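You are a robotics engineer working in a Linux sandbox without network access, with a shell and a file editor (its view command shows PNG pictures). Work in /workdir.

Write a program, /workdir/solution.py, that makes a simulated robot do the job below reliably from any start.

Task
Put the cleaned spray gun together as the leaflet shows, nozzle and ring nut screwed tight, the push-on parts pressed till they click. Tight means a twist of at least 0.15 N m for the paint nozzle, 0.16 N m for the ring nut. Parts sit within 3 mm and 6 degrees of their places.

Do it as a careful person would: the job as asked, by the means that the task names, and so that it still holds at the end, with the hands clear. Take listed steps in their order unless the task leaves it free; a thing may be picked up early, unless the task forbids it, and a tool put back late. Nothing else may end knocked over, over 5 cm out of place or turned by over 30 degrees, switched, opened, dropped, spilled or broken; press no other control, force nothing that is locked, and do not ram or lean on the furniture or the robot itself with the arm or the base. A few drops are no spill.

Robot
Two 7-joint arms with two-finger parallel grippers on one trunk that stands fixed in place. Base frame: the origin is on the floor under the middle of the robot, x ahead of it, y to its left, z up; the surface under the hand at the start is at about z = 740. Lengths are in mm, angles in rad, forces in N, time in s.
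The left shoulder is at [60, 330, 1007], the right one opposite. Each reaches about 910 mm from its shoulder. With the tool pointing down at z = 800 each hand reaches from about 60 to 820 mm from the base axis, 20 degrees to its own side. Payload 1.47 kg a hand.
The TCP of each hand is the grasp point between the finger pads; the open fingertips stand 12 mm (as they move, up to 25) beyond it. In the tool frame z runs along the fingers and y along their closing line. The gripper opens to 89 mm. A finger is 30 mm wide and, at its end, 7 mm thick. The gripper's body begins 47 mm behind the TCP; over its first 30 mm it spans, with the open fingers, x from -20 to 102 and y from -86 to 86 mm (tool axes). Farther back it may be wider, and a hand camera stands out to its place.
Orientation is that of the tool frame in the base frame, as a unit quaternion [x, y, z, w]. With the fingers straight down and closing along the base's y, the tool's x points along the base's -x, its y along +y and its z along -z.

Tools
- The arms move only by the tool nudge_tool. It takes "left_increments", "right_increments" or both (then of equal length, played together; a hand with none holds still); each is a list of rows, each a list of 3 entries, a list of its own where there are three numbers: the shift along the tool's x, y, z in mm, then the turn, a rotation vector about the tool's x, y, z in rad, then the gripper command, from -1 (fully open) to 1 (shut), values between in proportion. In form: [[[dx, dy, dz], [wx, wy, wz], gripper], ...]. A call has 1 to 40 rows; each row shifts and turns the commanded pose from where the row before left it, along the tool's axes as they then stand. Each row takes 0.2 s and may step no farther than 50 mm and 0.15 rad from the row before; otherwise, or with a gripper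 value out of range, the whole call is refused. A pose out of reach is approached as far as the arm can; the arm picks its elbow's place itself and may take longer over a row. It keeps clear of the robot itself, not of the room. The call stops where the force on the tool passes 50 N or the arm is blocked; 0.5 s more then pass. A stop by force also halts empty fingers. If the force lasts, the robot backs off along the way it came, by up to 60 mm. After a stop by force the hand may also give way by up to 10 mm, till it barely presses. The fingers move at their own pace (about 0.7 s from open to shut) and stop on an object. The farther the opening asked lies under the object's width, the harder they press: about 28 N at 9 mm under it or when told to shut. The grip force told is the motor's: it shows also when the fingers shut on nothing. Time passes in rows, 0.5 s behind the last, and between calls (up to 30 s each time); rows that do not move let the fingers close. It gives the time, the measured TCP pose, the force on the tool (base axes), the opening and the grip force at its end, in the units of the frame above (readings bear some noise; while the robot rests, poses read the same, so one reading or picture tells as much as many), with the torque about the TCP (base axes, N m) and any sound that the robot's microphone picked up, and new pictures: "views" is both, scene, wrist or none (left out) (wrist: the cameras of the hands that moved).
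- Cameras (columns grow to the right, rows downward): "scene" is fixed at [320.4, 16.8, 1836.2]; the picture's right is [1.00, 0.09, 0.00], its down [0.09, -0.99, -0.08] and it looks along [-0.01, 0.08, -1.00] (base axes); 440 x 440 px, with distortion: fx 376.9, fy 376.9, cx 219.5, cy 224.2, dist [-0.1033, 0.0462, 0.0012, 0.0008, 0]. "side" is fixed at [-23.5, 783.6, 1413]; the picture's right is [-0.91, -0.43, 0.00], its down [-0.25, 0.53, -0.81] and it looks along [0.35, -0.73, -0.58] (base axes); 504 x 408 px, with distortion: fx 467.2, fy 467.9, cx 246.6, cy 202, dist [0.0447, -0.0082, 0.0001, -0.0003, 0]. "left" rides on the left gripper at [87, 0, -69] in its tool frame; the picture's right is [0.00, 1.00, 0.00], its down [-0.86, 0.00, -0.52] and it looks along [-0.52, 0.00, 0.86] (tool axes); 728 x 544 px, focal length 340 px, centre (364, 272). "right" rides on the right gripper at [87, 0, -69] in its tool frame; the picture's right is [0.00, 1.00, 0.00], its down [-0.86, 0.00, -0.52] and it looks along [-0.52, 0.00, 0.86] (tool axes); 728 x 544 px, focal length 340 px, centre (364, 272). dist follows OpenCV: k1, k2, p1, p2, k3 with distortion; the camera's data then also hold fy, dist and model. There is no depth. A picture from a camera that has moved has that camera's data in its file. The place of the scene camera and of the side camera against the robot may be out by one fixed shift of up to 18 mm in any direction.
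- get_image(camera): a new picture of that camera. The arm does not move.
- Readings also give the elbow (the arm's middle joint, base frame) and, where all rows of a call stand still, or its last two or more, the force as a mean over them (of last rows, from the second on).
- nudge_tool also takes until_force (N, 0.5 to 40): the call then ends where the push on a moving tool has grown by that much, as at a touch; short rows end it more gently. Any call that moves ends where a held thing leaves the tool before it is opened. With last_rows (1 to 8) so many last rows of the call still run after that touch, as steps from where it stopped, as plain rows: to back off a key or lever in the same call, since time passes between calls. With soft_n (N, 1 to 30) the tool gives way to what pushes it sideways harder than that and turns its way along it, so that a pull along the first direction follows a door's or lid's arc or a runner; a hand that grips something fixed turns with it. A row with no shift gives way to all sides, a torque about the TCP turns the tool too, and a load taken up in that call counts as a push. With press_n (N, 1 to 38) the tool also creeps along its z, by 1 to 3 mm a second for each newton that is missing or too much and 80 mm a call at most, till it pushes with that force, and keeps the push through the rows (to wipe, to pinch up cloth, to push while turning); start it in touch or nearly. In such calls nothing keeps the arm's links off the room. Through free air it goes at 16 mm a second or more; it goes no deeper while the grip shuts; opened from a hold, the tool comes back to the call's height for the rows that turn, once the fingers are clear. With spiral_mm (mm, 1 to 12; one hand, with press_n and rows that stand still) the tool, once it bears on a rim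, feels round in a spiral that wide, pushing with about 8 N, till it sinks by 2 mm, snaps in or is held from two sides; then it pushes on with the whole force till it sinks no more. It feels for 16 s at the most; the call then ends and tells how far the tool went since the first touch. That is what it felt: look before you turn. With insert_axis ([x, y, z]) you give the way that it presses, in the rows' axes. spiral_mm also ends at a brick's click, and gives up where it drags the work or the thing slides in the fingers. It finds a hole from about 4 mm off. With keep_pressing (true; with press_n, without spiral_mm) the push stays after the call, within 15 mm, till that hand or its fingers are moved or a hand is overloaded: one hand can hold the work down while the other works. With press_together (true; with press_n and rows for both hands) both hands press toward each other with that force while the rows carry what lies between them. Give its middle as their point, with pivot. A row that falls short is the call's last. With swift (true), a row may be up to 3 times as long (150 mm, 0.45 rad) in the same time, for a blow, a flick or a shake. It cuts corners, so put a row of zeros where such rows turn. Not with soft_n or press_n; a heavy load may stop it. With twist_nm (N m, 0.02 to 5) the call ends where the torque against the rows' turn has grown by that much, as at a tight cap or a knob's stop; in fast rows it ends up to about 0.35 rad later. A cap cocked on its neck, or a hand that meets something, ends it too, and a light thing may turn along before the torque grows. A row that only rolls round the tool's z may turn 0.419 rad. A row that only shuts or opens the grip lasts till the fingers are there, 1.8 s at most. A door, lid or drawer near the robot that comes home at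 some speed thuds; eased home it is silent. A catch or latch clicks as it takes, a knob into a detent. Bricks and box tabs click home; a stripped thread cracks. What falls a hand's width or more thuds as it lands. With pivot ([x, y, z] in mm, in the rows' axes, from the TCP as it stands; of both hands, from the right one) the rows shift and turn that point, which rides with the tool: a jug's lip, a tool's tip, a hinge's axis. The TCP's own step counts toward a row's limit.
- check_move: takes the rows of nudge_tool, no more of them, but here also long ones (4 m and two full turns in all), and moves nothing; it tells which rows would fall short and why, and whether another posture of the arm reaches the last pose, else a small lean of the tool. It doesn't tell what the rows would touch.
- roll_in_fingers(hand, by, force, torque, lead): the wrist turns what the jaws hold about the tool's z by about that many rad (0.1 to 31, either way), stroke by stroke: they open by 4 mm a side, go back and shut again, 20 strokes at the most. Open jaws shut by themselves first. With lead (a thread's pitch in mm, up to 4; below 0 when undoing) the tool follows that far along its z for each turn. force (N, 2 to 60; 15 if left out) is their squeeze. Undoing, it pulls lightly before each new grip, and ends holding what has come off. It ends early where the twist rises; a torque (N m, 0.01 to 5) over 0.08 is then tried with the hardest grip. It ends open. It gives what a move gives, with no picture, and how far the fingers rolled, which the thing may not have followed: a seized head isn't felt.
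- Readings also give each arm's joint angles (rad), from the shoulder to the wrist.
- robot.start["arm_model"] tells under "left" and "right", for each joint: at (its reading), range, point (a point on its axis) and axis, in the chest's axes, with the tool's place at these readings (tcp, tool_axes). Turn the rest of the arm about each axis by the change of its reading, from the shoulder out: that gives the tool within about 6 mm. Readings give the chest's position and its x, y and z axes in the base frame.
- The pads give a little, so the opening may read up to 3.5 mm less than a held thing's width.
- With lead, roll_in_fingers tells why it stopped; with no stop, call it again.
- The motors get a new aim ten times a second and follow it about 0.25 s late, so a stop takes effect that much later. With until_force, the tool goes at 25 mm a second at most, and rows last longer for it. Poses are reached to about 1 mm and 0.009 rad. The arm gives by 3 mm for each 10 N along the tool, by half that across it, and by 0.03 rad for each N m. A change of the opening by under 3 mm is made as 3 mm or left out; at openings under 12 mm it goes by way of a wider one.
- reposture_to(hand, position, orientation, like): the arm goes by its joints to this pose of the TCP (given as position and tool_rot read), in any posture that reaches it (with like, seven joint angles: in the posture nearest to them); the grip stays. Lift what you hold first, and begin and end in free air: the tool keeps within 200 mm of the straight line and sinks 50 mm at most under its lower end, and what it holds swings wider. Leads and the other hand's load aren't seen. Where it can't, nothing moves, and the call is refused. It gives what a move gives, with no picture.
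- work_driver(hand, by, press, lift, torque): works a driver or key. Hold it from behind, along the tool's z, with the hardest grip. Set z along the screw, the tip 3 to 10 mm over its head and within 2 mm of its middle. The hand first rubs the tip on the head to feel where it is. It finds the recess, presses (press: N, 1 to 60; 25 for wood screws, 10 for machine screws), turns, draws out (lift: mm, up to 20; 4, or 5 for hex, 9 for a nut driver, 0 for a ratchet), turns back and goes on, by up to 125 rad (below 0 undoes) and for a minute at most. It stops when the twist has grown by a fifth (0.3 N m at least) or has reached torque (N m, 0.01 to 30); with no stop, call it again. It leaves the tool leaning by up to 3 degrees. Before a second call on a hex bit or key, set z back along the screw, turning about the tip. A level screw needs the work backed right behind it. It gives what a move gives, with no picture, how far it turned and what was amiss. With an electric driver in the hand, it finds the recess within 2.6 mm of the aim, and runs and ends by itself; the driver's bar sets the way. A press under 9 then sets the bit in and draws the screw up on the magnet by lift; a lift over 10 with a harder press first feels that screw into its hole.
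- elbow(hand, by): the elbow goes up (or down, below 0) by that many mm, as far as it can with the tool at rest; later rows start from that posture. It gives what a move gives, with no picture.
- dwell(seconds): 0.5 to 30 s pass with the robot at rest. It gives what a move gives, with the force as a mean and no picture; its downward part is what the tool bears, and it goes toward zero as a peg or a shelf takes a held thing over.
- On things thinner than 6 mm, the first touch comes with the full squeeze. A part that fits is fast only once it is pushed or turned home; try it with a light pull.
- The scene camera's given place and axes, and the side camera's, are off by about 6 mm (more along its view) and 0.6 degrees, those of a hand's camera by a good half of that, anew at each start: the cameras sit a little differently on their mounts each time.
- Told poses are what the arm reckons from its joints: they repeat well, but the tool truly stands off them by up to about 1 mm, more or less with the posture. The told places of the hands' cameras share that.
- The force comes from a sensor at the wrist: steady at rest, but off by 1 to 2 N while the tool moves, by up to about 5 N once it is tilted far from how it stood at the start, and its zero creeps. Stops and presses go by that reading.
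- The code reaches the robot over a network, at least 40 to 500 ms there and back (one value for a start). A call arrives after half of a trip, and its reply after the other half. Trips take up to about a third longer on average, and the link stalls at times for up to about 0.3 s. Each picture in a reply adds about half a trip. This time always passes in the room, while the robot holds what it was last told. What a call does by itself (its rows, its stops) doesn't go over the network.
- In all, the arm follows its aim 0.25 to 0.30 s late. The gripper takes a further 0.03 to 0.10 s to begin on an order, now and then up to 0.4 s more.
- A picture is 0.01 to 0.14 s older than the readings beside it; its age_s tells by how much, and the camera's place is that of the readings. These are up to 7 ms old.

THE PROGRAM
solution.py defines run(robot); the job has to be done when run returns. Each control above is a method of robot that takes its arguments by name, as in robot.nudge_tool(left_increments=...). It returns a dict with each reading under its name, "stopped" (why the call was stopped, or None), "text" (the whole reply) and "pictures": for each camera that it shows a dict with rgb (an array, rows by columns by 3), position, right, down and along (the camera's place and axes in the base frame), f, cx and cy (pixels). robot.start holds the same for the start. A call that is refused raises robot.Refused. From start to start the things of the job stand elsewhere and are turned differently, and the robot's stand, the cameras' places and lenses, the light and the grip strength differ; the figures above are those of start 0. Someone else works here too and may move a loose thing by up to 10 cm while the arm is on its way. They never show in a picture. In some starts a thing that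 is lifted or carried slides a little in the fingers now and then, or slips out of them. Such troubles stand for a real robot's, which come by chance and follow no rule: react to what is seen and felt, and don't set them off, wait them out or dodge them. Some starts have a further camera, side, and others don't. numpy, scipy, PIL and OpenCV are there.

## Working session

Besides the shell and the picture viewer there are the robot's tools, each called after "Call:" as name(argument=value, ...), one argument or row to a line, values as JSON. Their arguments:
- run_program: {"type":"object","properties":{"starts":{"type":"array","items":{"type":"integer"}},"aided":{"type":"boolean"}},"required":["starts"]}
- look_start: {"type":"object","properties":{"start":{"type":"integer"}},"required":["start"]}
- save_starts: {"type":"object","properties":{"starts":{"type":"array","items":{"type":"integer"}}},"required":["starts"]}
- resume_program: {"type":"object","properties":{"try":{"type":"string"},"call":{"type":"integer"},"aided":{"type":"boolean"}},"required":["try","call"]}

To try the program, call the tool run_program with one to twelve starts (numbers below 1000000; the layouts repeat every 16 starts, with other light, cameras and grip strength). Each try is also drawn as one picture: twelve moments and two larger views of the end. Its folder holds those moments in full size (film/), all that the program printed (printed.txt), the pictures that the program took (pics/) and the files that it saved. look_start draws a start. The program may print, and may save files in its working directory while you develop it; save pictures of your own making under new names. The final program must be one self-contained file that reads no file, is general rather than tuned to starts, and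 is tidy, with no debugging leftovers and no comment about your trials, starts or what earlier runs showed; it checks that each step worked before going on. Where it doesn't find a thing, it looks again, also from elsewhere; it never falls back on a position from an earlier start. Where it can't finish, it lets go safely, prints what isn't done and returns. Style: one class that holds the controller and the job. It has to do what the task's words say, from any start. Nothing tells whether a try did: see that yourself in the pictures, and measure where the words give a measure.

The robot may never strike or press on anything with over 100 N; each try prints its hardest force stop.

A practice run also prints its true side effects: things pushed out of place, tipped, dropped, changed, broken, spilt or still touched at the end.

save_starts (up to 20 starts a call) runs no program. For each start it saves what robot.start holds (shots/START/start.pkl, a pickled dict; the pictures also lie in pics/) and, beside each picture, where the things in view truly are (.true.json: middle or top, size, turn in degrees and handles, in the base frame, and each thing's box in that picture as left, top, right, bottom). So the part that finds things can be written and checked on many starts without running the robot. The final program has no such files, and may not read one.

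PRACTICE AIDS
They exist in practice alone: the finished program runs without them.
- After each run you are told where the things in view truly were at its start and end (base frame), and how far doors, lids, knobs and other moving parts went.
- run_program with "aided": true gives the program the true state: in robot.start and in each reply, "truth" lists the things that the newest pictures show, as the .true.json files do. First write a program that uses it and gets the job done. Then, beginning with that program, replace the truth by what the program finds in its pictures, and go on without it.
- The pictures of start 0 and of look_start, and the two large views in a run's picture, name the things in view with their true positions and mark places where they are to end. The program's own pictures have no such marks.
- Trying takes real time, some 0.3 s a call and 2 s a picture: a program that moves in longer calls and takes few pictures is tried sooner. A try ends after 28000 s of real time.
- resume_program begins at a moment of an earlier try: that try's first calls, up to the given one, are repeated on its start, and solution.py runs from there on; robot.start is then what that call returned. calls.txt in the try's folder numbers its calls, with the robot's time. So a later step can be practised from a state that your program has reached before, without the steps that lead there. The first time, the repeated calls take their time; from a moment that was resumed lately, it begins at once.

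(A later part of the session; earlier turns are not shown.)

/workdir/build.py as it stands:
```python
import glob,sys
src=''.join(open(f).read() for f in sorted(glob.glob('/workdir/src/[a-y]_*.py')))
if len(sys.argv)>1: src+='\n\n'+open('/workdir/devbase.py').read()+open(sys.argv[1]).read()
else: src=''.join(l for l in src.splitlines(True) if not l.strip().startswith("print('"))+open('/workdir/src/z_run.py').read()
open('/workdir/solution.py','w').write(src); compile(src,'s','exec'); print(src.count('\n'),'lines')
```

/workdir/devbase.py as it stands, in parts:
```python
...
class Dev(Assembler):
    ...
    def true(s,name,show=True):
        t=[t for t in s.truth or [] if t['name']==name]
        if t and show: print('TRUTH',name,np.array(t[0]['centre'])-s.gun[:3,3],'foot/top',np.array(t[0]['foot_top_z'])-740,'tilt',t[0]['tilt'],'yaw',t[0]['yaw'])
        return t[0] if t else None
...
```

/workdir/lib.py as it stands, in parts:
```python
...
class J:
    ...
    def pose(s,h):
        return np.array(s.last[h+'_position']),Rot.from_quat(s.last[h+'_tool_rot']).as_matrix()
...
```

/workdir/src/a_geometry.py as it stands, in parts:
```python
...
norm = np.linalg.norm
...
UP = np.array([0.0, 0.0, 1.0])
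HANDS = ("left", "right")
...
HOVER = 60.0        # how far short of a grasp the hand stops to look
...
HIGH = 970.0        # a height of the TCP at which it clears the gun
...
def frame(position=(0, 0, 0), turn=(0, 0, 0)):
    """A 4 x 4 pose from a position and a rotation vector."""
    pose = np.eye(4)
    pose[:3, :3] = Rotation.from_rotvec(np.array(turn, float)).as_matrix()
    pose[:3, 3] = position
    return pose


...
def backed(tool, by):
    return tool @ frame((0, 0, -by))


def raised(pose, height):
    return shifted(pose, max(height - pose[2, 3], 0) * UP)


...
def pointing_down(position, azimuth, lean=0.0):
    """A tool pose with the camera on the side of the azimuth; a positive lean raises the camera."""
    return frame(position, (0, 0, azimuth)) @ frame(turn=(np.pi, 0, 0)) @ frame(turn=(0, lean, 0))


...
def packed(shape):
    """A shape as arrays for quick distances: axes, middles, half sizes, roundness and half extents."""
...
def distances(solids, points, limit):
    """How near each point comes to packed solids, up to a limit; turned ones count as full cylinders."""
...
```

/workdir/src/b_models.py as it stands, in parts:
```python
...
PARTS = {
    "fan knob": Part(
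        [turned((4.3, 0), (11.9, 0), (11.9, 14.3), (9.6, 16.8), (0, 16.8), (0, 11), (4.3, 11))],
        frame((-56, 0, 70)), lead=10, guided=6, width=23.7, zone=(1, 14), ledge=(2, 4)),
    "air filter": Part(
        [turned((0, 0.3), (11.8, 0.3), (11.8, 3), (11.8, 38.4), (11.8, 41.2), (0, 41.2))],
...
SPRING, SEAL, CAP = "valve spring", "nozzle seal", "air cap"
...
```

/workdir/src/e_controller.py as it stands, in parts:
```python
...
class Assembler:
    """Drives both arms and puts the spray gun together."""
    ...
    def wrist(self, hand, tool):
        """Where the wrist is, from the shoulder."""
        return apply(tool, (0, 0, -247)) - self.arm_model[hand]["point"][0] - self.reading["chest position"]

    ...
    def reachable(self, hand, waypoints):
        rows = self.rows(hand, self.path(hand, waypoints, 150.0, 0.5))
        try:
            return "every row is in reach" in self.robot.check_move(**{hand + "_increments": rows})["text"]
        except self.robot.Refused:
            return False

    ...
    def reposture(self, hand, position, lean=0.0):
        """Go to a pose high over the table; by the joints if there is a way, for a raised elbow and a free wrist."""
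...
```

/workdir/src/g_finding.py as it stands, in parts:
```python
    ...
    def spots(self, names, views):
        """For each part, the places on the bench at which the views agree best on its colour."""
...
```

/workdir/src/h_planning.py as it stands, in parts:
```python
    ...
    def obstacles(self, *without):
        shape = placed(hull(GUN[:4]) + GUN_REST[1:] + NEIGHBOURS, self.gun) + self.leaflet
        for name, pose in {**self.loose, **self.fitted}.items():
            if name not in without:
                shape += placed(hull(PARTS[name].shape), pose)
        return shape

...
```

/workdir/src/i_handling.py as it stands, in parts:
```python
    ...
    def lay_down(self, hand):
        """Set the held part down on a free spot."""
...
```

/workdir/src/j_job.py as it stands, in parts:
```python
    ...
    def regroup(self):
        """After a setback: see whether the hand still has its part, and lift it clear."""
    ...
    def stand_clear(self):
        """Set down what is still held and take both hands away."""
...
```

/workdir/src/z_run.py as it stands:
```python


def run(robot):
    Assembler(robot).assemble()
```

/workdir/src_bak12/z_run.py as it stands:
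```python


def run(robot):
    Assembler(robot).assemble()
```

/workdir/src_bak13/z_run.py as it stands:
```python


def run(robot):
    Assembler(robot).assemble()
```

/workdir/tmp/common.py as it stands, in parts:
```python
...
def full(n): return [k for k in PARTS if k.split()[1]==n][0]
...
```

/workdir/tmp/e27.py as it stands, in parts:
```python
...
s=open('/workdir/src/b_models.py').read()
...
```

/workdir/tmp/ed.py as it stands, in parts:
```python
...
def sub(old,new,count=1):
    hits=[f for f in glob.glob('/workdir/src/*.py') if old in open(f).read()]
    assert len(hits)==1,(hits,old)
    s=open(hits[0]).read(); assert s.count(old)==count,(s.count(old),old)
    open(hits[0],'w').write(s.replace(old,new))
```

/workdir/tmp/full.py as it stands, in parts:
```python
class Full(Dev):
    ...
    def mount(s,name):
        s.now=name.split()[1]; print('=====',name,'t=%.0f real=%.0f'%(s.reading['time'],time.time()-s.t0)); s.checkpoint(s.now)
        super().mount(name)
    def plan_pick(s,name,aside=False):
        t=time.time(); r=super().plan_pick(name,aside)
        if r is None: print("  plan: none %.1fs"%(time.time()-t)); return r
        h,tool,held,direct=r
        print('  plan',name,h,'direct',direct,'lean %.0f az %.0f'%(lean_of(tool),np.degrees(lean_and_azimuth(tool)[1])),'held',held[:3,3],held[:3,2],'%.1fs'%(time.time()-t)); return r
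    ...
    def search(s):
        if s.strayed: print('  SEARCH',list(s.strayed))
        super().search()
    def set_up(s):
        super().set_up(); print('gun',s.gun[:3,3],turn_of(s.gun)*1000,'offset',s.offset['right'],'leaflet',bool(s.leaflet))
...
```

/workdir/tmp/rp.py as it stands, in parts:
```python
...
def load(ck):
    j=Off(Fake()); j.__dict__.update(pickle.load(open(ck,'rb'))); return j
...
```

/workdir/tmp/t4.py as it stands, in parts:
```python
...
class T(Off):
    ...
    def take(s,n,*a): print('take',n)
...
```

```bash
cd /workdir && cp tmp/final_087.py solution.py; python3 - <<'E'
import glob, json, numpy as np
N=("fan knob","air filter","filter cover","valve spring","valve stem","nozzle seal","paint nozzle","air baffle","air cap","ring nut","cup gasket","suction tube","tube strainer")
for d in sorted(glob.glob('shots/*'), key=lambda x:int(x.split('/')[-1])):
    th={}
    for f in glob.glob(d+'/**/*.true.json', recursive=True):
        j=json.load(open(f))
        items = j if isinstance(j,list) else j.get('things', j)
        for t in (items if isinstance(items,list) else items.values()):
            th[t.get('name')]=t
    out=[]
    for n,t in th.items():
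        p=t.get('centre')
        if p is None: continue
        r=min(np.hypot(p[0]-60,p[1]-330), np.hypot(p[0]-60,p[1]+330))
        out.append((round(r),n,round(p[0]),round(p[1])))
    out=[o for o in sorted(out,reverse=True) if o[1] in N]
    print(d, out[:4])
E
cat tmp/full.py | head -80; cat devbase.py | head -150
```

```text
shots/0 [(598, 'air baffle', 651, 241), (487, 'fan knob', 498, 116), (434, 'ring nut', 474, 201), (428, 'cup gasket', 473, -217)]
shots/1 [(678, 'valve stem', 660, 14), (544, 'valve spring', 595, 234), (537, 'paint nozzle', 567, -153), (517, 'cup gasket', 573, -267)]
shots/2 [(545, 'fan knob', 512, 25), (507, 'paint nozzle', 557, 232), (493, 'ring nut', 515, 141), (465, 'cup gasket', 473, -117)]
shots/3 [(588, 'air cap', 646, 278), (570, 'fan knob', 534, -13), (517, 'air filter', 561, 201), (476, 'valve stem', 476, 99)]
shots/4 [(599, 'valve spring', 595, 60), (585, 'paint nozzle', 629, 466), (555, 'filter cover', 611, 398), (551, 'air baffle', 595, 197)]
shots/5 [(574, 'filter cover', 630, 263), (561, 'valve stem', 524, -15), (534, 'valve spring', 581, 214), (442, 'ring nut', 472, 169)]
shots/6 [(561, 'fan knob', 577, -111), (497, 'filter cover', 544, 219), (463, 'cup gasket', 523, -317), (443, 'air filter', 502, 360)]
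shots/7 [(581, 'air filter', 633, 424), (509, 'air baffle', 561, 419), (502, 'ring nut', 550, 219), (491, 'cup gasket', 523, -167)]
shots/8 [(558, 'air baffle', 587, -146), (555, 'air cap', 545, 60), (482, 'valve spring', 419, -8), (465, 'air filter', 484, 138)]
shots/9 [(579, 'air cap', 637, 383), (551, 'air baffle', 542, 62), (483, 'filter cover', 541, 372), (477, 'cup gasket', 523, -217)]
shots/10 [(446, 'fan knob', 493, 435), (444, 'cup gasket', 473, -167), (420, 'valve stem', 426, 537), (417, 'filter cover', 475, 288)]
shots/11 [(631, 'fan knob', 690, 357), (581, 'ring nut', 590, 93), (491, 'cup gasket', 523, -167), (422, 'air cap', 391, 68)]
shots/12 [(602, 'filter cover', 593, 51), (542, 'air filter', 598, 267), (517, 'cup gasket', 573, -267), (480, 'fan knob', 540, 335)]
shots/13 [(719, 'fan knob', 772, 231), (620, 'paint nozzle', 602, 28), (530, 'air cap', 590, 320), (528, 'air baffle', 573, 206)]
shots/14 [(640, 'fan knob', 699, 367), (583, 'paint nozzle', 556, -24), (477, 'cup gasket', 523, -217), (457, 'filter cover', 511, 406)]
shots/15 [(616, 'fan knob', 605, -42), (605, 'valve spring', 639, 154), (548, 'air baffle', 607, 290), (538, 'cup gasket', 573, -167)]
class Full(Dev):
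    def cmp(s,name,pose,tag):
        t=s.true(name,False)
        if t: print('  CMP',tag,name,'err',middle_of(name,pose)-t['centre'],'tilt est %.1f true %.1f'%(np.degrees(angle_between(pose[:3,2],UP)),t['tilt']))
    def mount(s,name):
        s.now=name.split()[1]; print('=====',name,'t=%.0f real=%.0f'%(s.reading['time'],time.time()-s.t0)); s.checkpoint(s.now)
        super().mount(name)
    def plan_pick(s,name,aside=False):
        t=time.time(); r=super().plan_pick(name,aside)
        if r is None: print("  plan: none %.1fs"%(time.time()-t)); return r
        h,tool,held,direct=r
        print('  plan',name,h,'direct',direct,'lean %.0f az %.0f'%(lean_of(tool),np.degrees(lean_and_azimuth(tool)[1])),'held',held[:3,3],held[:3,2],'%.1fs'%(time.time()-t)); return r
    def close_on(s,h,name,held):
        s.cmp(name,s.loose[name],'located'); super().close_on(h,name,held); s.cmp(name,s.tool(h)@s.hold.pose,'gripped w=%.1f s0=%.2f'%(s.width(h),s.hold.score))
    def held_in(s,v):
        old=s.hold; p=super().held_in(v)
        if s.hold is not old: print('  SLID',(s.hold.pose-old.pose)[:3,3],'%.1f deg'%np.degrees(angle_between(s.hold.pose[:3,2],old.pose[:3,2])))
        s.cmp(s.hold.name,p,'held w=%.1f s0=%.2f'%(s.width(s.hand),s.hold.score)); return p
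    def on_seat(s,name,v):
        t=s.true(name,False)
        if t: print('  TRUE seat miss',np.array(t['centre'])-middle_of(name,s.gun@PARTS[name].seat),'tilt',t['tilt'],'yaw',t['yaw'])
        return super().on_seat(name,v)
    def search(s):
        if s.strayed: print('  SEARCH',list(s.strayed))
        super().search()
    def set_up(s):
        super().set_up(); print('gun',s.gun[:3,3],turn_of(s.gun)*1000,'offset',s.offset['right'],'leaflet',bool(s.leaflet))
def run(robot):
    j=Full(robot)
    try:
        if RESUME:
            j.restore(RESUME[0]); j.reading=dict(robot.start); j.done=list(j.fitted)
            if 'grey' not in pickle.load(open(RESUME[0],'rb')): j.grey={'left':np.float32([160,162,160]),'right':np.float32([155,150,137])}
            for name in PARTS:
                if name not in j.done and name.split()[1] not in RESUME[1:]: j.mount(name); j.done.append(name)
                elif name not in j.done: break
            j.stand_clear()
        else: j.assemble()
    except Exception: traceback.print_exc(file=sys.stdout)
    print('END t=%.0f real=%.0f'%(j.reading['time'],time.time()-j.t0))
    sys.stdout=j.out
    L=[l.strip()[:90] for l in open('log.txt') if l.startswith(('SETBACK','Stopped','The spray','END','Traceback'))]
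    print(' | '.join(dict.fromkeys(L)).replace('SETBACK ','')[-500:])
RESUME=None
import os,pickle,sys,time,traceback
np.set_printoptions(suppress=True,precision=2,linewidth=200)
class Dev(Assembler):
    n=0; calls=0; verbose=True
    def __init__(s,robot):
        s.out=sys.stdout; sys.stdout=open('log.txt','w',buffering=1); os.makedirs('my',exist_ok=True); s.t0=time.time()
        robot.start.setdefault('arm_model',None)
        super().__init__(robot)
    def look(s,hand,tag=''):
        v=super().look(hand); p=s.reading['pictures'][hand]; s.truth=s.reading.get('truth'); s.n+=1
        q=dict(p); q['rgb']=None
        tag=tag or '_'+sys._getframe(1).f_code.co_name+'_'+getattr(s,'now','')
        name=f'my/{s.n:03d}{tag}'
        cv2.imwrite(name+'.png',np.asarray(p['rgb'])[:,:,::-1])
        pickle.dump(dict(pic=q,truth=s.truth,hand=hand,width=s.width(hand),offset=s.offset[hand],camera=s.camera[hand],correction=s.correction[hand],gun=s.gun,tool=s.tool(hand),loose=dict(s.loose),fitted=dict(s.fitted),held=tuple(s.hold) if s.hold else None,leaflet=s.leaflet,grey=s.grey[hand]),open(name+'.pkl','wb'))
        if s.verbose: print('look',hand,name,'bias',s.bias[hand])
        v['n']=s.n
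        return v
    def call(s,name,**k):
        r=super().call(name,**k); s.calls+=1
        if name not in('get_image',):
            import re
            extra=[l for l in r['text'].split('\n') if not re.match(r'(time|left|right|chest|stops so far)[ _:]',l) and l.strip()]
            if extra: print('   >>',name,' | '.join(extra)[:400])
        return r
    def reachable(s,h,w):
        s.calls+=1; ok=super().reachable(h,w)
        if not ok: print('unreachable',h,[(p[:3,3].round().tolist(),np.degrees(lean_and_azimuth(p)[1]).round()) for p in w[-3:]])
        return ok
    def checkpoint(s,name):
        s.call('dwell',seconds=0.5)
        pickle.dump({k:v for k,v in s.__dict__.items() if k not in('robot','out','reading')},open(f'my/ck_{name}.ck','wb'));print('CHECKPOINT',name,s.calls,s.reading['time'])
    def restore(s,f):
        s.__dict__.update(pickle.load(open(f,'rb')));s.t0=time.time()
    def true(s,name,show=True):
        t=[t for t in s.truth or [] if t['name']==name]
        if t and show: print('TRUTH',name,np.array(t[0]['centre'])-s.gun[:3,3],'foot/top',np.array(t[0]['foot_top_z'])-740,'tilt',t[0]['tilt'],'yaw',t[0]['yaw'])
        return t[0] if t else None
    def move(s,h,w,*a,**k):
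        ok=super().move(h,w,*a,**k)
        if s.verbose or not ok: print('move',h,ok,w[-1][:3,3],s.tool(h)[:3,3]-w[-1][:3,3],s.force(h),k or '',s.reading['stopped'] or '',s.reading[h+'_joint angles'] if not ok else '')
        return ok
    def grip(s,h,w):
        r=super().grip(h,w)
        if s.verbose: print('grip',h,round(w,1),r,s.reading[h+'_grasp_force'],s.force(h))
        return r
```

```bash
cd /workdir && cat tmp/ed.py; grep -n "def awkwardness" -A 12 src/h_planning.py; cat > tmp/reach.py <<'E'
def run(robot):
    j=Dev(robot); j.verbose=False
    rng=np.random.default_rng(0)
    j.reposture('left',(380,420,1090)); j.reposture('right',(380,-400,1090))
    rows=[]
    for i in range(260):
        hand=HANDS[i%2]; s=1 if hand=='left' else -1
        r=rng.uniform(600,860); b=rng.uniform(-0.6,0.3)*s
        p=np.array([60+r*np.cos(b),330*s+r*np.sin(b),750])
        lean=rng.uniform(0,0.9); d=b+rng.uniform(-1.2,1.2)
        tool=frame(p,lean*np.array([np.sin(d),-np.cos(d),0]))@pointing_down((0,0,0),b+rng.uniform(-1.8,1.8))
        def st(t):
            w=j.wrist(hand,t); a=w@t[:3,2]
            return np.hypot(a,np.sqrt(w@w-a*a)-76)
        hover=backed(tool,HOVER)
        if not 590<st(raised(tool,HIGH))<690: continue
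        ok=Assembler.reachable(j,hand,[raised(hover,HIGH),hover,tool,raised(tool,HIGH)])
        ok2=Assembler.reachable(j,hand,[raised(hover,HIGH),hover,tool])
        rows.append((round(st(raised(tool,HIGH))),round(st(raised(hover,HIGH))),round(st(tool)),round(np.degrees(lean)),int(ok),int(ok2)))
    sys.stdout=j.out
    print(sorted(rows))
E
python3 build.py tmp/reach.py
```

```text
import glob
def sub(old,new,count=1):
    hits=[f for f in glob.glob('/workdir/src/*.py') if old in open(f).read()]
    assert len(hits)==1,(hits,old)
    s=open(hits[0]).read(); assert s.count(old)==count,(s.count(old),old)
    open(hits[0],'w').write(s.replace(old,new))
14:    def awkwardness(self, hand, tool):
15-        """A cost for a leaning tool, a wrist near its stop or the shoulder, a reach across, and a pose that failed."""
16-        lean = lean_of(tool)
17-        twist = np.degrees(abs(wrap(lean_and_azimuth(tool)[1] - self.bearing(hand, tool))))
18-        folded = 280 - norm(self.wrist(hand, tool))
19-        failed = sum(other == hand and norm(old[:3, 3] - tool[:3, 3]) < 70 and norm(turn_of(inv(old) @ tool)) < 0.35
20-                     for other, old in self.failed)
21-        return (lean / 12 + (lean / 35) ** 2 + twist / 300 + (max(twist - 110, 0) / 25) ** 2 + 3 * failed
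22-                + max(overreach(hand, tool[:3, 3]) + 50, 0) / 150 + (max(folded, 0) / 35) ** 2)
23-
24-    def seatings(self, hand, name, held):
25-        """Yield (cost, tool pose) for letting go of a held part on the gun, cheapest first."""
26-        part = PARTS[name]
2322 lines
```

Call:
run_program(
  starts=[13],
  aided=true,
)

```text
start 13: the program ran to its end; ended at 22 s after 210 calls; force stops 0; side effects: none; picture: runs/089_start13/film.png
truly, at the start (base frame, mm): valve spring middle [394.0, 66.0, 758.0], turned -105.0 degrees; valve stem middle [462.0, 69.0, 766.0], turned 151.0 degrees; nozzle seal middle [375.0, 290.0, 757.0], turned -90.0 degrees; air baffle middle [573.0, 206.0, 752.0], turned -97.0 degrees; air cap middle [590.0, 320.0, 767.0], turned 75.0 degrees; air filter middle [356.0, 62.0, 761.0], turned 177.0 degrees; paint nozzle middle [602.0, 28.0, 754.0], turned 14.0 degrees; ring nut middle [364.0, 409.0, 754.0], turned -154.0 degrees; filter cover middle [549.0, 407.0, 750.0], turned 77.0 degrees; fan knob middle [772.0, 231.0, 748.0], turned -132.0 degrees; cup gasket middle [573.0, -267.0, 775.0], turned 180.0 degrees; suction tube middle [464.0, -260.0, 763.0], turned 0.0 degrees; tube strainer middle [381.0, -264.0, 764.0], turned 180.0 degrees
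truly, at the end (base frame, mm): valve spring middle [394.0, 66.0, 758.0], turned -105.0 degrees; valve stem middle [462.0, 69.0, 766.0], turned 151.0 degrees; nozzle seal middle [375.0, 290.0, 757.0], turned -90.0 degrees; air baffle middle [573.0, 206.0, 752.0], turned -97.0 degrees; air cap middle [590.0, 320.0, 767.0], turned 75.0 degrees; air filter middle [356.0, 62.0, 761.0], turned 177.0 degrees; paint nozzle middle [602.0, 28.0, 754.0], turned 14.0 degrees; ring nut middle [364.0, 409.0, 754.0], turned -154.0 degrees; filter cover middle [549.0, 407.0, 750.0], turned 77.0 degrees; fan knob middle [772.0, 231.0, 748.0], turned -132.0 degrees; cup gasket middle [573.0, -267.0, 775.0], turned 180.0 degrees; suction tube middle [464.0, -260.0, 763.0], turned 0.0 degrees; tube strainer middle [381.0, -264.0, 764.0], turned 180.0 degrees; bubble level middle [380.0, 510.0, 759.0], turned -90.0 degrees; paint sieve middle [460.0, 510.0, 762.0], turned -90.0 degrees; flow cup middle [560.0, 510.0, 781.0], turned -90.0 degrees
, (601, 586, 592, 39, 1, 1), (603, 594, 580, 24, 1, 1), (604, 582, 585, 24, 1, 1), (604, 591, 601, 46, 1, 1), (604, 594, 575, 13, 1, 1), (605, 583, 591, 31, 1, 1), (605, 597, 586, 32, 1, 1), (606, 569, 607, 39, 1, 1), (606, 604, 569, 5, 1, 1), (607, 567, 613, 43, 1, 1), (607, 571, 606, 38, 1, 1), (607, 592, 583, 20, 1, 1), (609, 599, 579, 11, 1, 1), (612, 580, 607, 35, 1, 1), (613, 607, 589, 25, 1, 1), (613, 613, 576, 1, 1, 1), (614, 605, 611, 48, 1, 1), (614, 607, 581, 8, 1, 1), (615, 600, 589, 15, 1, 1), (616, 571, 632, 51, 1, 1), (616, 574, 627, 46, 1, 1), (618, 601, 595, 18, 1, 1), (618, 606, 591, 16, 1, 1), (620, 591, 624, 47, 1, 1), (621, 601, 606, 29, 1, 1), (621, 609, 618, 47, 1, 1), (622, 591, 624, 45, 1, 1), (622, 615, 591, 12, 1, 1),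 (623, 589, 621, 37, 1, 1), (624, 586, 629, 42, 1, 1), (624, 621, 590, 7, 1, 1), (627, 626, 591, 1, 1, 1), (628, 589, 637, 48, 1, 1), (630, 604, 627, 41, 1, 1), (631, 621, 602, 12, 1, 1), (633, 615, 633, 48, 1, 1), (634, 599, 631, 36, 1, 1), (634, 628, 602, 6, 1, 1), (635, 597, 637, 40, 1, 1), (635, 604, 628, 34, 1, 1), (637, 602, 636, 38, 1, 1), (639, 633, 628, 40, 1, 1), (640, 622, 629, 35, 1, 1), (640, 629, 613, 15, 1, 1), (640, 634, 608, 6, 1, 1), (641, 632, 613, 16, 1, 1), (641, 636, 609, 6, 1, 1), (642, 630, 618, 20, 1, 1), (643, 605, 646, 40, 1, 1), (643, 608, 649, 47, 1, 1), (643, 638, 610, 5, 1, 1), (644, 634, 616, 14, 1, 1), (647, 628, 626, 20, 1, 1), (649, 638, 627, 23, 1, 1), (650, 642, 621, 13, 1, 1), (650, 646, 618, 4, 1, 1), (651, 645, 624, 18, 1, 1), (653, 635, 635, 26, 0, 1), (655, 640, 630, 15, 0, 1), (655, 649, 639, 35, 0, 1), (656, 649, 642, 37, 0, 1), (658, 641, 640, 25, 0, 1), (658, 647, 633, 19, 0, 1), (661, 642, 644, 27, 0, 1), (661, 643, 662, 49, 0, 0), (663, 645, 641, 18, 0, 1), (663, 645, 648, 29, 0, 1), (663, 646, 644, 24, 0, 1), (664, 656, 637, 13, 0, 0), (666, 653, 666, 49, 0, 0), (669, 638, 669, 43, 0, 0), (669, 644, 655, 26, 0, 0), (671, 647, 655, 25, 0, 0), (672, 661, 667, 45, 0, 0), (672, 666, 653, 29, 0, 0), (673, 665, 645, 10, 0, 0), (674, 666, 651, 23, 0, 0), (675, 669, 665, 40, 0, 0), (676, 658, 655, 21, 0, 0), (678, 653, 667, 30, 0, 0), (678, 668, 655, 21, 0, 0), (679, 660, 661, 25, 0, 0), (680, 676, 651, 12, 0, 0), (680, 677, 648, 3, 0, 0), (683, 664, 666, 25, 0, 0), (686, 666, 672, 29, 0, 0), (686, 672, 662, 17, 0, 0), (686, 678, 657, 8, 0, 0), (686, 680, 657, 6, 0, 0), (687, 670, 683, 44, 0, 0), (688, 669, 690, 50, 0, 0), (688, 674, 665, 17, 0, 0), (689, 666, 686, 43, 0, 0)]
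```

```bash
cd /workdir/tmp && cat > e41.py <<'E'
from ed import sub
sub('''        """A cost for a leaning tool, a wrist near its stop or the shoulder, a reach across, and a pose that failed."""
''','''        """A cost for a leaning tool, a twisted, folded or stretched arm, a reach across, and a pose that failed."""
''')
sub('''        folded = 280 - norm(self.wrist(hand, tool))
''','''        folded, stretched = max(280 - norm(self.wrist(hand, tool)), 0), max(self.stretch(hand, tool) - 635, 0)
''')
sub('''/ 150 + (max(folded, 0) / 35) ** 2)
''','''/ 150 + (folded / 35) ** 2 + (stretched / 5) ** 2)
''')
sub('''    def bearing(self, hand, tool):
''','''    def stretch(self, hand, tool):
        """How far from the shoulder the forearm, which ends beside the tool's axis, must reach at and over a pose."""
        wrists = [self.wrist(hand, pose) @ tool[:3, :3] for pose in (tool, raised(tool, HIGH))]
        return max(np.hypot(np.hypot(x, y) - 76, z) for x, y, z in wrists)

    def bearing(self, hand, tool):
''')
sub("np.arange(-228, 350, 3.0)","np.arange(-228, 400, 3.0)")
E
python3 e41.py; cd ..; cat tmp/drop.py | head -70; python3 - <<'E'
import glob, json, numpy as np
for d in sorted(glob.glob('/workdir/shots/*'), key=lambda x:int(x.split('/')[-1])):
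    j=json.load(open(d+'/pics/000_scene.true.json'))
    items = j if isinstance(j,list) else j.get('things', j)
    t={t['name']:t for t in items}
    g=t.get('cup gasket'); print(d.split('/')[-1], np.array(g['centre'][:2])-(48,-277) if g else None, end='; ')
E
```

```text
exec(open('/workdir/tmp/full.py').read().split('def run(')[0])
class Drop(Full):
    """dev only: lets each listed part fall once while it is carried"""
    pending=False
    def mount(s,name):
        s.pending=name.split()[1] in DROPS
        s.rng=np.random.default_rng(abs(int(s.gun[0,3]*1000))+len(s.done)+SEED)
        super().mount(name)
    def travel(s,h,goal):
        if s.pending and s.hold and sys._getframe(1).f_code.co_name in('bring','thread_seal'):
            s.pending=False; poses=s.path(h,s.route(h,goal),40,0.14)
            k=max(2,int(len(poses)*s.rng.uniform(0.25,0.8))); rows=s.rows(h,poses[:k+2]); old=s.opening[h]
            for r in rows[-2:]: r[2]=float(1-2*(s.width(h)+14)/OPEN)
            s.call('nudge_tool',**{h+'_increments':rows[-40:]}); s.aim[h]=s.tool(h); s.grip(h,0); s.look(h)
            print('  DROPPED at',s.tool(h)[:3,3]-s.gun[:3,3]); s.true(s.hold.name)
            raise Setback('(drop)')
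        super().travel(h,goal)
CHAINS=[['fan knob'],['air filter','filter cover'],list(PARTS)[3:10],[GASKET],[TUBE,STRAINER]]
def run(robot):
    j=Drop(robot);bad=[]
    try:
        if RESUME: j.restore(RESUME[0]); j.reading=dict(robot.start); j.done=list(j.fitted)
        else: j.set_up()
        for chain in CHAINS:
            for name in chain:
                if name in j.done or RESUME and list(PARTS).index(name)<[n.split()[1] for n in PARTS].index(RESUME[0].split('ck_')[1][:-3]): continue
                if RESUME and name.split()[1] in RESUME[1:]: raise StopIteration
                try: j.mount(name); j.done.append(name)
                except Setback as e:
                    print('FAILED',e); j.true(name); bad.append(str(e)); j.stand_clear(); j.strayed.pop(name,None) if name not in j.loose else 0; break
    except StopIteration: pass
    except Exception: traceback.print_exc(file=sys.stdout); bad.append('CRASH')
    print('END t=%.0f real=%.0f'%(j.reading['time'],time.time()-j.t0))
    sys.stdout=j.out; print('FAILED:',bad,'t=%.0f'%j.reading['time'])
RESUME=None;SEED=11
DROPS=[n.split()[1] for n in PARTS]
0 [425.  60.]; 1 [525.  10.]; 2 [425. 160.]; 3 [475. -40.]; 4 [525. 110.]; 5 [425. -40.]; 6 [475. -40.]; 7 [475. 110.]; 8 [475. -40.]; 9 [475.  60.]; 10 [425. 110.]; 11 [475. 110.]; 12 [525.  10.]; 13 [525.  10.]; 14 [475.  60.]; 15 [525. 110.]; 
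```

View /workdir/shots/13/pics/000_scene.png

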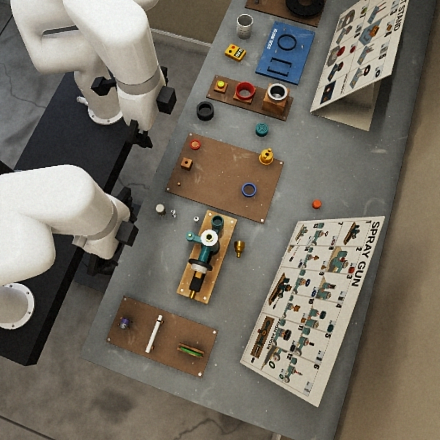

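```bash
cd /workdir && cat > tmp/far.py <<'E'
exec(open('/workdir/tmp/full.py').read().split('def run(')[0])
class Far(Full):
    """dev only: first carries a part far out"""
    far=None
    def free_spot(s,hand,name):
        return s.far if s.far is not None else super().free_spot(hand,name)
    def carry_out(s,name,r):
        b=np.linspace(-0.35,0.35,40); spots=np.stack([60+r*np.cos(b),330+r*np.sin(b),740+0*b],1)
        room=distances(packed(s.obstacles(name)),spots+20*UP,70)
        s.far=spots[(room-5*abs(b)).argmax()]; print('FAR spot',s.far,room.max())
        s.doubted, s.misses, s.failed, s.vain_searches = [], [], [], 0; s.laid_down=False
        try:
            s.search()
            plan=s.plan_pick(name,aside=True)
            if plan is None: print('FAR no plan'); return
            s.take(name,*plan); s.lay_down(s.hand)
        except Setback as e:
            print('FAR setback',e); s.regroup()
        finally: s.far=None
        s.true(name)
def run(robot):
    j=Far(robot);bad=[];info=[]
    try:
        j.set_up()
        rng=np.random.default_rng(int(abs(j.gun[0,3])*1000))
        for name in list(PARTS)[:LAST]:
            if name!=SEAL and name in j.loose:
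                j.now='out'; print('===== OUT',name); j.carry_out(name,rng.uniform(740,825))
            t=j.reading['time']; p=j.strayed.get(name); r=np.hypot(*(p[:2,3]-(60,330))) if p is not None else 0
            try: j.mount(name); j.done.append(name); info.append('%s r%.0f %.0fs'%(name.split()[1],r,j.reading['time']-t))
            except Setback as e:
                print('FAILED',e); j.true(name); bad.append('%s r%.0f'%(e,r)); break
        j.stand_clear()
    except Exception: traceback.print_exc(file=sys.stdout); bad.append('CRASH')
    print('END t=%.0f real=%.0f'%(j.reading['time'],time.time()-j.t0))
    sys.stdout=j.out; print('FAILED:',bad,info)
LAST=5
E
python3 build.py tmp/far.py
```

```text
2343 lines
```

Call:
run_program(
  starts=[141,13,11,14],
  aided=true,
)

```text
start 141: the program ran to its end; ended at 794 s after 428 calls; force stops 0; side effects: none; picture: runs/090_start141/film.png
truly, at the start (base frame, mm): valve spring middle [394.0, 66.0, 758.0], turned -105.0 degrees; valve stem middle [462.0, 69.0, 766.0], turned 151.0 degrees; nozzle seal middle [375.0, 290.0, 757.0], turned -90.0 degrees; air baffle middle [573.0, 206.0, 752.0], turned -97.0 degrees; air cap middle [590.0, 320.0, 767.0], turned 75.0 degrees; air filter middle [356.0, 62.0, 761.0], turned 177.0 degrees; paint nozzle middle [602.0, 29.0, 754.0], turned 14.0 degrees; ring nut middle [364.0, 409.0, 754.0], turned -154.0 degrees; filter cover middle [549.0, 407.0, 750.0], turned 77.0 degrees; fan knob middle [772.0, 231.0, 748.0], turned -132.0 degrees; cup gasket middle [573.0, -267.0, 775.0], turned -180.0 degrees; suction tube middle [464.0, -260.0, 763.0], turned 0.0 degrees; tube strainer middle [381.0, -264.0, 764.0], turned 180.0 degrees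; bubble level middle [380.0, 510.0, 759.0], turned -90.0 degrees; paint sieve middle [460.0, 510.0, 762.0], turned -90.0 degrees; flow cup middle [560.0, 510.0, 781.0], turned -90.0 degrees
truly, at the end (base frame, mm): valve spring middle [525.0, 10.0, 863.0], turned -97.0 degrees; valve stem middle [525.0, 10.0, 882.0], turned 136.0 degrees; nozzle seal middle [375.0, 290.0, 757.0], turned -90.0 degrees; air baffle middle [573.0, 206.0, 752.0], turned -97.0 degrees; air cap middle [590.0, 320.0, 767.0], turned 75.0 degrees; air filter middle [525.0, 71.0, 811.0], turned 131.0 degrees; paint nozzle middle [602.0, 29.0, 754.0], turned 14.0 degrees; ring nut middle [364.0, 409.0, 754.0], turned -154.0 degrees; filter cover middle [525.0, 70.0, 827.0], turned -13.0 degrees; fan knob middle [469.0, 10.0, 819.0], turned -117.0 degrees; cup gasket middle [573.0, -267.0, 775.0], turned -180.0 degrees; suction tube middle [464.0, -260.0, 763.0], turned 0.0 degrees; tube strainer middle [381.0, -264.0, 764.0], turned 180.0 degrees; bubble level middle [380.0, 510.0, 759.0], turned -90.0 degrees; paint sieve middle [460.0, 510.0, 762.0], turned -90.0 degrees; flow cup middle [560.0, 510.0, 781.0], turned -90.0 degrees
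FAILED: [] ['knob r754 72s', 'filter r759 51s', 'cover r756 72s', 'spring r811 52s', 'stem r739 52s']

start 13: the program ran to its end; ended at 611 s after 387 calls; force stops 0; side effects: none; picture: runs/090_start13/film.png
truly, at the start (base frame, mm): valve spring middle [394.0, 66.0, 758.0], turned -105.0 degrees; valve stem middle [462.0, 69.0, 766.0], turned 151.0 degrees; nozzle seal middle [375.0, 290.0, 757.0], turned -90.0 degrees; air baffle middle [573.0, 206.0, 752.0], turned -97.0 degrees; air cap middle [590.0, 320.0, 767.0], turned 75.0 degrees; air filter middle [356.0, 62.0, 761.0], turned 177.0 degrees; paint nozzle middle [602.0, 28.0, 754.0], turned 14.0 degrees; ring nut middle [364.0, 409.0, 754.0], turned -154.0 degrees; filter cover middle [549.0, 407.0, 750.0], turned 77.0 degrees; fan knob middle [772.0, 231.0, 748.0], turned -132.0 degrees; cup gasket middle [573.0, -267.0, 775.0], turned 180.0 degrees; suction tube middle [464.0, -260.0, 763.0], turned 0.0 degrees; tube strainer middle [381.0, -264.0, 764.0], turned 180.0 degrees
truly, at the end (base frame, mm): valve spring middle [525.0, 10.0, 863.0], turned -93.0 degrees; valve stem middle [525.0, 10.0, 882.0], turned 151.0 degrees; nozzle seal middle [375.0, 290.0, 757.0], turned -90.0 degrees; air baffle middle [573.0, 206.0, 752.0], turned -97.0 degrees; air cap middle [590.0, 320.0, 767.0], turned 75.0 degrees; air filter middle [525.0, 69.0, 811.0], turned 130.0 degrees; paint nozzle middle [602.0, 28.0, 754.0], turned 14.0 degrees; ring nut middle [364.0, 409.0, 754.0], turned -154.0 degrees; filter cover middle [525.0, 70.0, 827.0], turned -11.0 degrees; fan knob middle [469.0, 10.0, 819.0], turned -132.0 degrees; cup gasket middle [573.0, -267.0, 775.0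], turned 180.0 degrees; suction tube middle [464.0, -260.0, 763.0], turned 0.0 degrees; tube strainer middle [381.0, -264.0, 764.0], turned 180.0 degrees; bubble level middle [380.0, 510.0, 759.0], turned -90.0 degrees; paint sieve middle [460.0, 510.0, 762.0], turned -90.0 degrees; flow cup middle [560.0, 510.0, 781.0], turned -90.0 degrees
FAILED: [] ['knob r807 74s', 'filter r787 47s', 'cover r801 62s', 'spring r774 65s', 'stem r790 46s']

start 11: the program ran to its end; ended at 686 s after 400 calls; force stops 0; side effects: none; picture: runs/090_start11/film.png
truly, at the start (base frame, mm): valve spring middle [358.0, -42.0, 758.0], turned -110.0 degrees; valve stem middle [319.0, 127.0, 766.0], turned 50.0 degrees; nozzle seal middle [325.0, 390.0, 757.0], turned -90.0 degrees; air baffle middle [314.0, 490.0, 746.0], turned -53.0 degrees; air cap middle [391.0, 68.0, 761.0], turned 166.0 degrees; air filter middle [281.0, 148.0, 761.0], turned -4.0 degrees; paint nozzle middle [289.0, -16.0, 754.0], turned 30.0 degrees; ring nut middle [590.0, 93.0, 754.0], turned -82.0 degrees; filter cover middle [322.0, 76.0, 750.0], turned -165.0 degrees; fan knob middle [690.0, 357.0, 748.0], turned 43.0 degrees; cup gasket middle [523.0, -167.0, 775.0], turned -180.0 degrees; suction tube middle [414.0, -160.0, 763.0], turned 0.0 degrees; tube strainer middle [331.0, -164.0, 764.0], turned 180.0 degrees; flow cup middle [510.0, 610.0, 781.0], turned -90.0 degrees; paint sieve middle [410.0, 610.0, 762.0], turned -90.0 degrees; bubble level middle [330.0, 610.0, 759.0], turned -90.0 degrees
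truly, at the end (base frame, mm): valve spring middle [475.0, 110.0, 863.0], turned -100.0 degrees; valve stem middle [474.0, 110.0, 882.0], turned 105.0 degrees; nozzle seal middle [325.0, 390.0, 757.0], turned -90.0 degrees; air baffle middle [314.0, 490.0, 746.0], turned -53.0 degrees; air cap middle [391.0, 68.0, 761.0], turned 166.0 degrees; air filter middle [475.0, 170.0, 811.0], turned -95.0 degrees; paint nozzle middle [289.0, -16.0, 754.0], turned 30.0 degrees; ring nut middle [590.0, 93.0, 754.0], turned -82.0 degrees; filter cover middle [475.0, 170.0, 827.0], turned -136.0 degrees; fan knob middle [419.0, 110.0, 819.0], turned 28.0 degrees; cup gasket middle [523.0, -167.0, 775.0], turned -180.0 degrees; suction tube middle [414.0, -160.0, 763.0], turned 0.0 degrees; tube strainer middle [331.0, -164.0, 764.0], turned 180.0 degrees; bubble level middle [330.0, 610.0, 759.0], turned -90.0 degrees; paint sieve middle [410.0, 610.0, 762.0], turned -90.0 degrees; flow cup middle [510.0, 610.0, 781.0], turned -90.0 degrees
FAILED: [] ['knob r789 76s', 'filter r753 45s', 'cover r746 67s', 'spring r769 46s', 'stem r806 106s']

start 14: the program ran to its end; ended at 658 s after 380 calls; force stops 0; side effects: none; picture: runs/090_start14/film.png
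truly, at the start (base frame, mm): valve spring middle [282.0, 26.0, 758.0], turned -120.0 degrees; valve stem middle [430.0, 430.0, 766.0], turned -133.0 degrees; nozzle seal middle [325.0, 340.0, 757.0], turned -90.0 degrees; air baffle middle [325.0, 171.0, 751.0], turned -90.0 degrees; air cap middle [474.0, 252.0, 767.0], turned 39.0 degrees; air filter middle [409.0, 110.0, 761.0], turned 37.0 degrees; paint nozzle middle [556.0, -24.0, 754.0], turned -107.0 degrees; ring nut middle [390.0, -72.0, 754.0], turned -81.0 degrees; filter cover middle [511.0, 406.0, 750.0], turned 107.0 degrees; fan knob middle [699.0, 367.0, 748.0], turned -89.0 degrees; cup gasket middle [523.0, -217.0, 775.0], turned 180.0 degrees; suction tube middle [414.0, -210.0, 763.0], turned 0.0 degrees; tube strainer middle [331.0, -214.0, 764.0], turned 180.0 degrees
truly, at the end (base frame, mm): valve spring middle [475.0, 60.0, 863.0], turned -55.0 degrees; valve stem middle [476.0, 60.0, 882.0], turned -135.0 degrees; nozzle seal middle [325.0, 340.0, 757.0], turned -90.0 degrees; air baffle middle [325.0, 171.0, 751.0], turned -90.0 degrees; air cap middle [474.0, 252.0, 767.0], turned 39.0 degrees; air filter middle [475.0, 120.0, 811.0], turned 71.0 degrees; paint nozzle middle [556.0, -24.0, 754.0], turned -107.0 degrees; ring nut middle [390.0, -72.0, 754.0], turned -81.0 degrees; filter cover middle [475.0, 120.0, 827.0], turned 1.0 degrees; fan knob middle [419.0, 60.0, 819.0], turned -103.0 degrees; cup gasket middle [523.0, -217.0, 775.0], turned 180.0 degrees; suction tube middle [414.0, -210.0, 763.0], turned 0.0 degrees; tube strainer middle [331.0, -214.0, 764.0], turned 180.0 degrees; bubble level middle [330.0, 560.0, 759.0], turned -90.0 degrees; paint sieve middle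 [410.0, 560.0, 762.0], turned -90.0 degrees; flow cup middle [510.0, 560.0, 781.0], turned -90.0 degrees
FAILED: [] ['knob r759 75s', 'filter r819 62s', 'cover r763 60s', 'spring r747 62s', 'stem r751 73s']
```

```bash
cd /workdir && ./chk 090; grep -h "SETBACK\|FAR s" runs/090_start*/log.txt | grep -v "FAR spot" | sort | uniq -c; grep -c unreachable runs/090_start*/log.txt; sed -i 's/^LAST=5/LAST=10/; s/if name!=SEAL and name in j.loose:/if name in list(PARTS)[6:10] and name in j.loose:/' tmp/far.py && python3 build.py tmp/far.py
```

```text
090_start11 snaps 2 tight 0 thuds 0 setbacks 2 slid 10 ['END t=686 real=529']
090_start13 snaps 2 tight 0 thuds 0 setbacks 0 slid 4 ['END t=611 real=478']
090_start14 snaps 2 tight 0 thuds 0 setbacks 0 slid 5 ['END t=658 real=530']
090_start141 snaps 2 tight 0 thuds 0 setbacks 0 slid 5 ['END t=794 real=550']
      1 SETBACK valve stem it doesn't go on
      1 SETBACK valve stem it has turned in the fingers
runs/090_start11/log.txt:0
runs/090_start13/log.txt:0
runs/090_start14/log.txt:0
runs/090_start141/log.txt:0
2343 lines
```

Call:
run_program(
  starts=[0,4,9,15],
  aided=true,
)

```text
start 0: the program ran to its end; ended at 977 s after 530 calls; force stops 1, the hardest at 50 N; side effects: hg aircap is still touched; picture: runs/091_start0/film.png
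truly, at the start (base frame, mm): valve spring middle [444.0, 301.0, 764.0], turned 54.0 degrees; valve stem middle [375.0, 466.0, 766.0], turned -78.0 degrees; nozzle seal middle [275.0, 340.0, 757.0], turned -90.0 degrees; air baffle middle [651.0, 241.0, 746.0], turned 82.0 degrees; air cap middle [312.0, 114.0, 761.0], turned 6.0 degrees; air filter middle [223.0, 258.0, 761.0], turned 179.0 degrees; paint nozzle middle [212.0, 66.0, 754.0], turned -100.0 degrees; ring nut middle [474.0, 201.0, 760.0], turned -40.0 degrees; filter cover middle [351.0, 188.0, 756.0], turned 57.0 degrees; fan knob middle [498.0, 116.0, 748.0], turned 22.0 degrees; cup gasket middle [473.0, -217.0, 775.0], turned 180.0 degrees; suction tube middle [364.0, -210.0, 763.0], turned 0.0 degrees; tube strainer middle [281.0, -214.0, 764.0], turned 180.0 degrees; leaflet middle [711.0, -35.0, 873.0], turned -83.0 degrees; flow cup middle [460.0, 560.0, 781.0], turned -90.0 degrees; paint sieve middle [360.0, 560.0, 762.0], turned -90.0 degrees
truly, at the end (base frame, mm): valve spring middle [425.0, 60.0, 863.0], turned 28.0 degrees; valve stem middle [425.0, 60.0, 882.0], turned -148.0 degrees; nozzle seal middle [424.0, 60.0, 867.0], turned -135.0 degrees; air baffle middle [425.0, 59.0, 871.0], turned 82.0 degrees; air cap middle [856.0, 324.0, 873.0], turned -17.0 degrees; air filter middle [425.0, 120.0, 811.0], turned -180.0 degrees; paint nozzle middle [425.0, 60.0, 890.0], turned 99.0 degrees; ring nut middle [474.0, 201.0, 760.0], turned -40.0 degrees; filter cover middle [425.0, 120.0, 827.0], turned 16.0 degrees; fan knob middle [369.0, 60.0, 819.0], turned 22.0 degrees; cup gasket middle [473.0, -217.0, 775.0], turned 180.0 degrees; suction tube middle [364.0, -210.0, 763.0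], turned 0.0 degrees; tube strainer middle [281.0, -214.0, 764.0], turned 180.0 degrees; leaflet middle [711.0, -35.0, 873.0], turned -83.0 degrees
FAILED: ['CRASH'] ['knob r0 69s', 'filter r0 45s', 'cover r0 62s', 'spring r0 68s', 'stem r0 41s', 'seal r0 204s', 'nozzle r767 201s', 'baffle r786 51s']

start 4: the program ran to its end; ended at 1152 s after 655 calls; force stops 0; side effects: none; picture: runs/091_start4/film.png
truly, at the start (base frame, mm): valve spring middle [595.0, 60.0, 758.0], turned -148.0 degrees; valve stem middle [485.0, 501.0, 766.0], turned -6.0 degrees; nozzle seal middle [375.0, 390.0, 757.0], turned -90.0 degrees; air baffle middle [595.0, 197.0, 746.0], turned 97.0 degrees; air cap middle [483.0, 345.0, 767.0], turned -69.0 degrees; air filter middle [552.0, 264.0, 767.0], turned -45.0 degrees; paint nozzle middle [629.0, 466.0, 754.0], turned 59.0 degrees; ring nut middle [412.0, 140.0, 754.0], turned -171.0 degrees; filter cover middle [611.0, 398.0, 756.0], turned -106.0 degrees; fan knob middle [344.0, 317.0, 754.0], turned 26.0 degrees; cup gasket middle [573.0, -167.0, 775.0], turned 180.0 degrees; suction tube middle [464.0, -160.0, 763.0], turned 0.0 degrees; tube strainer middle [381.0, -164.0, 764.0], turned 180.0 degrees
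truly, at the end (base frame, mm): valve spring middle [525.0, 110.0, 863.0], turned 174.0 degrees; valve stem middle [526.0, 110.0, 882.0], turned -50.0 degrees; nozzle seal middle [525.0, 110.0, 867.0], turned -142.0 degrees; air baffle middle [525.0, 111.0, 871.0], turned -45.0 degrees; air cap middle [526.0, 110.0, 898.0], turned -88.0 degrees; air filter middle [525.0, 170.0, 811.0], turned -79.0 degrees; paint nozzle middle [525.0, 110.0, 890.0], turned -23.0 degrees; ring nut middle [525.0, 110.0, 872.0], turned -155.0 degrees; filter cover middle [525.0, 170.0, 827.0], turned -165.0 degrees; fan knob middle [469.0, 110.0, 819.0], turned -1.0 degrees; cup gasket middle [573.0, -167.0, 775.0], turned 180.0 degrees; suction tube middle [464.0, -160.0, 763.0], turned 0.0 degrees; tube strainer middle [381.0, -164.0, 764.0], turned 180.0 degrees; bubble level middle [380.0, 610.0, 759.0], turned -90.0 degrees; paint sieve middle [460.0, 610.0, 762.0], turned -90.0 degrees; flow cup middle [560.0, 610.0, 781.0], turned -90.0 degrees
FAILED: [] ['knob r0 81s', 'filter r0 39s', 'cover r0 55s', 'spring r0 36s', 'stem r0 49s', 'seal r0 136s', 'nozzle r755 197s', 'baffle r754 107s', 'cap r817 50s', 'nut r746 143s']

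start 9: the program ran to its end; ended at 1232 s after 695 calls; force stops 0; side effects: none; picture: runs/091_start9/film.png
truly, at the start (base frame, mm): valve spring middle [417.0, 201.0, 764.0], turned -35.0 degrees; valve stem middle [346.0, 454.0, 766.0], turned -158.0 degrees; nozzle seal middle [325.0, 340.0, 757.0], turned -90.0 degrees; air baffle middle [542.0, 62.0, 746.0], turned 50.0 degrees; air cap middle [637.0, 383.0, 761.0], turned 12.0 degrees; air filter middle [520.0, 240.0, 767.0], turned -146.0 degrees; paint nozzle middle [376.0, 11.0, 754.0], turned 36.0 degrees; ring nut middle [300.0, 154.0, 758.0], turned 66.0 degrees; filter cover middle [541.0, 372.0, 756.0], turned 30.0 degrees; fan knob middle [396.0, 111.0, 748.0], turned 83.0 degrees; cup gasket middle [523.0, -217.0, 775.0], turned -180.0 degrees; suction tube middle [414.0, -210.0, 763.0], turned 0.0 degrees; tube strainer middle [331.0, -214.0, 764.0], turned 180.0 degrees; leaflet middle [758.0, 27.0, 873.0], turned -80.0 degrees
truly, at the end (base frame, mm): valve spring middle [475.0, 60.0, 863.0], turned -55.0 degrees; valve stem middle [476.0, 60.0, 882.0], turned 171.0 degrees; nozzle seal middle [474.0, 60.0, 867.0], turned -56.0 degrees; air baffle middle [475.0, 60.0, 871.0], turned 17.0 degrees; air cap middle [475.0, 61.0, 898.0], turned -90.0 degrees; air filter middle [475.0, 120.0, 811.0], turned -175.0 degrees; paint nozzle middle [475.0, 60.0, 890.0], turned 2.0 degrees; ring nut middle [475.0, 60.0, 872.0], turned 129.0 degrees; filter cover middle [475.0, 120.0, 827.0], turned -31.0 degrees; fan knob middle [419.0, 60.0, 819.0], turned -22.0 degrees; cup gasket middle [523.0, -217.0, 775.0], turned -180.0 degrees; suction tube middle [414.0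, -210.0, 763.0], turned 0.0 degrees; tube strainer middle [331.0, -214.0, 764.0], turned 180.0 degrees; bubble level middle [330.0, 560.0, 759.0], turned -90.0 degrees; paint sieve middle [410.0, 560.0, 762.0], turned -90.0 degrees; flow cup middle [510.0, 560.0, 781.0], turned -90.0 degrees
FAILED: [] ['knob r0 90s', 'filter r0 43s', 'cover r0 55s', 'spring r0 36s', 'stem r0 40s', 'seal r0 240s', 'nozzle r795 219s', 'baffle r0 43s', 'cap r798 51s', 'nut r813 175s']

start 15: the program ran to its end; ended at 1357 s after 610 calls; force stops 0; side effects: none; picture: runs/091_start15/film.png
truly, at the start (base frame, mm): valve spring middle [639.0, 154.0, 758.0], turned 144.0 degrees; valve stem middle [443.0, 259.0, 772.0], turned -7.0 degrees; nozzle seal middle [375.0, 390.0, 757.0], turned -90.0 degrees; air baffle middle [607.0, 290.0, 752.0], turned -87.0 degrees; air cap middle [340.0, 133.0, 761.0], turned 147.0 degrees; air filter middle [418.0, 312.0, 767.0], turned 172.0 degrees; paint nozzle middle [536.0, 366.0, 760.0], turned 129.0 degrees; ring nut middle [430.0, 24.0, 754.0], turned 120.0 degrees; filter cover middle [476.0, 497.0, 750.0], turned 6.0 degrees; fan knob middle [605.0, -42.0, 748.0], turned -40.0 degrees; cup gasket middle [573.0, -167.0, 775.0], turned -180.0 degrees; suction tube middle [464.0, -160.0, 763.0], turned 0.0 degrees; tube strainer middle [381.0, -164.0, 764.0], turned 180.0 degrees
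truly, at the end (base frame, mm): valve spring middle [525.0, 110.0, 863.0], turned 141.0 degrees; valve stem middle [526.0, 110.0, 882.0], turned -7.0 degrees; nozzle seal middle [525.0, 111.0, 867.0], turned -156.0 degrees; air baffle middle [525.0, 110.0, 871.0], turned -119.0 degrees; air cap middle [525.0, 110.0, 898.0], turned 90.0 degrees; air filter middle [524.0, 170.0, 811.0], turned 109.0 degrees; paint nozzle middle [525.0, 110.0, 890.0], turned 129.0 degrees; ring nut middle [525.0, 110.0, 872.0], turned 108.0 degrees; filter cover middle [525.0, 170.0, 827.0], turned -69.0 degrees; fan knob middle [469.0, 110.0, 819.0], turned -85.0 degrees; cup gasket middle [573.0, -167.0, 775.0], turned -180.0 degrees; suction tube middle [464.0, -160.0, 763.0], turned 0.0 degrees; tube strainer middle [381.0, -164.0, 764.0], turned 180.0 degrees; bubble level middle [380.0, 610.0, 759.0], turned -90.0 degrees; paint sieve middle [460.0, 610.0, 762.0], turned -90.0 degrees; flow cup middle [560.0, 610.0, 781.0], turned -90.0 degrees
FAILED: [] ['knob r0 141s', 'filter r0 48s', 'cover r0 73s', 'spring r0 47s', 'stem r0 49s', 'seal r0 128s', 'nozzle r725 238s', 'baffle r821 63s', 'cap r795 64s', 'nut r790 154s']
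```

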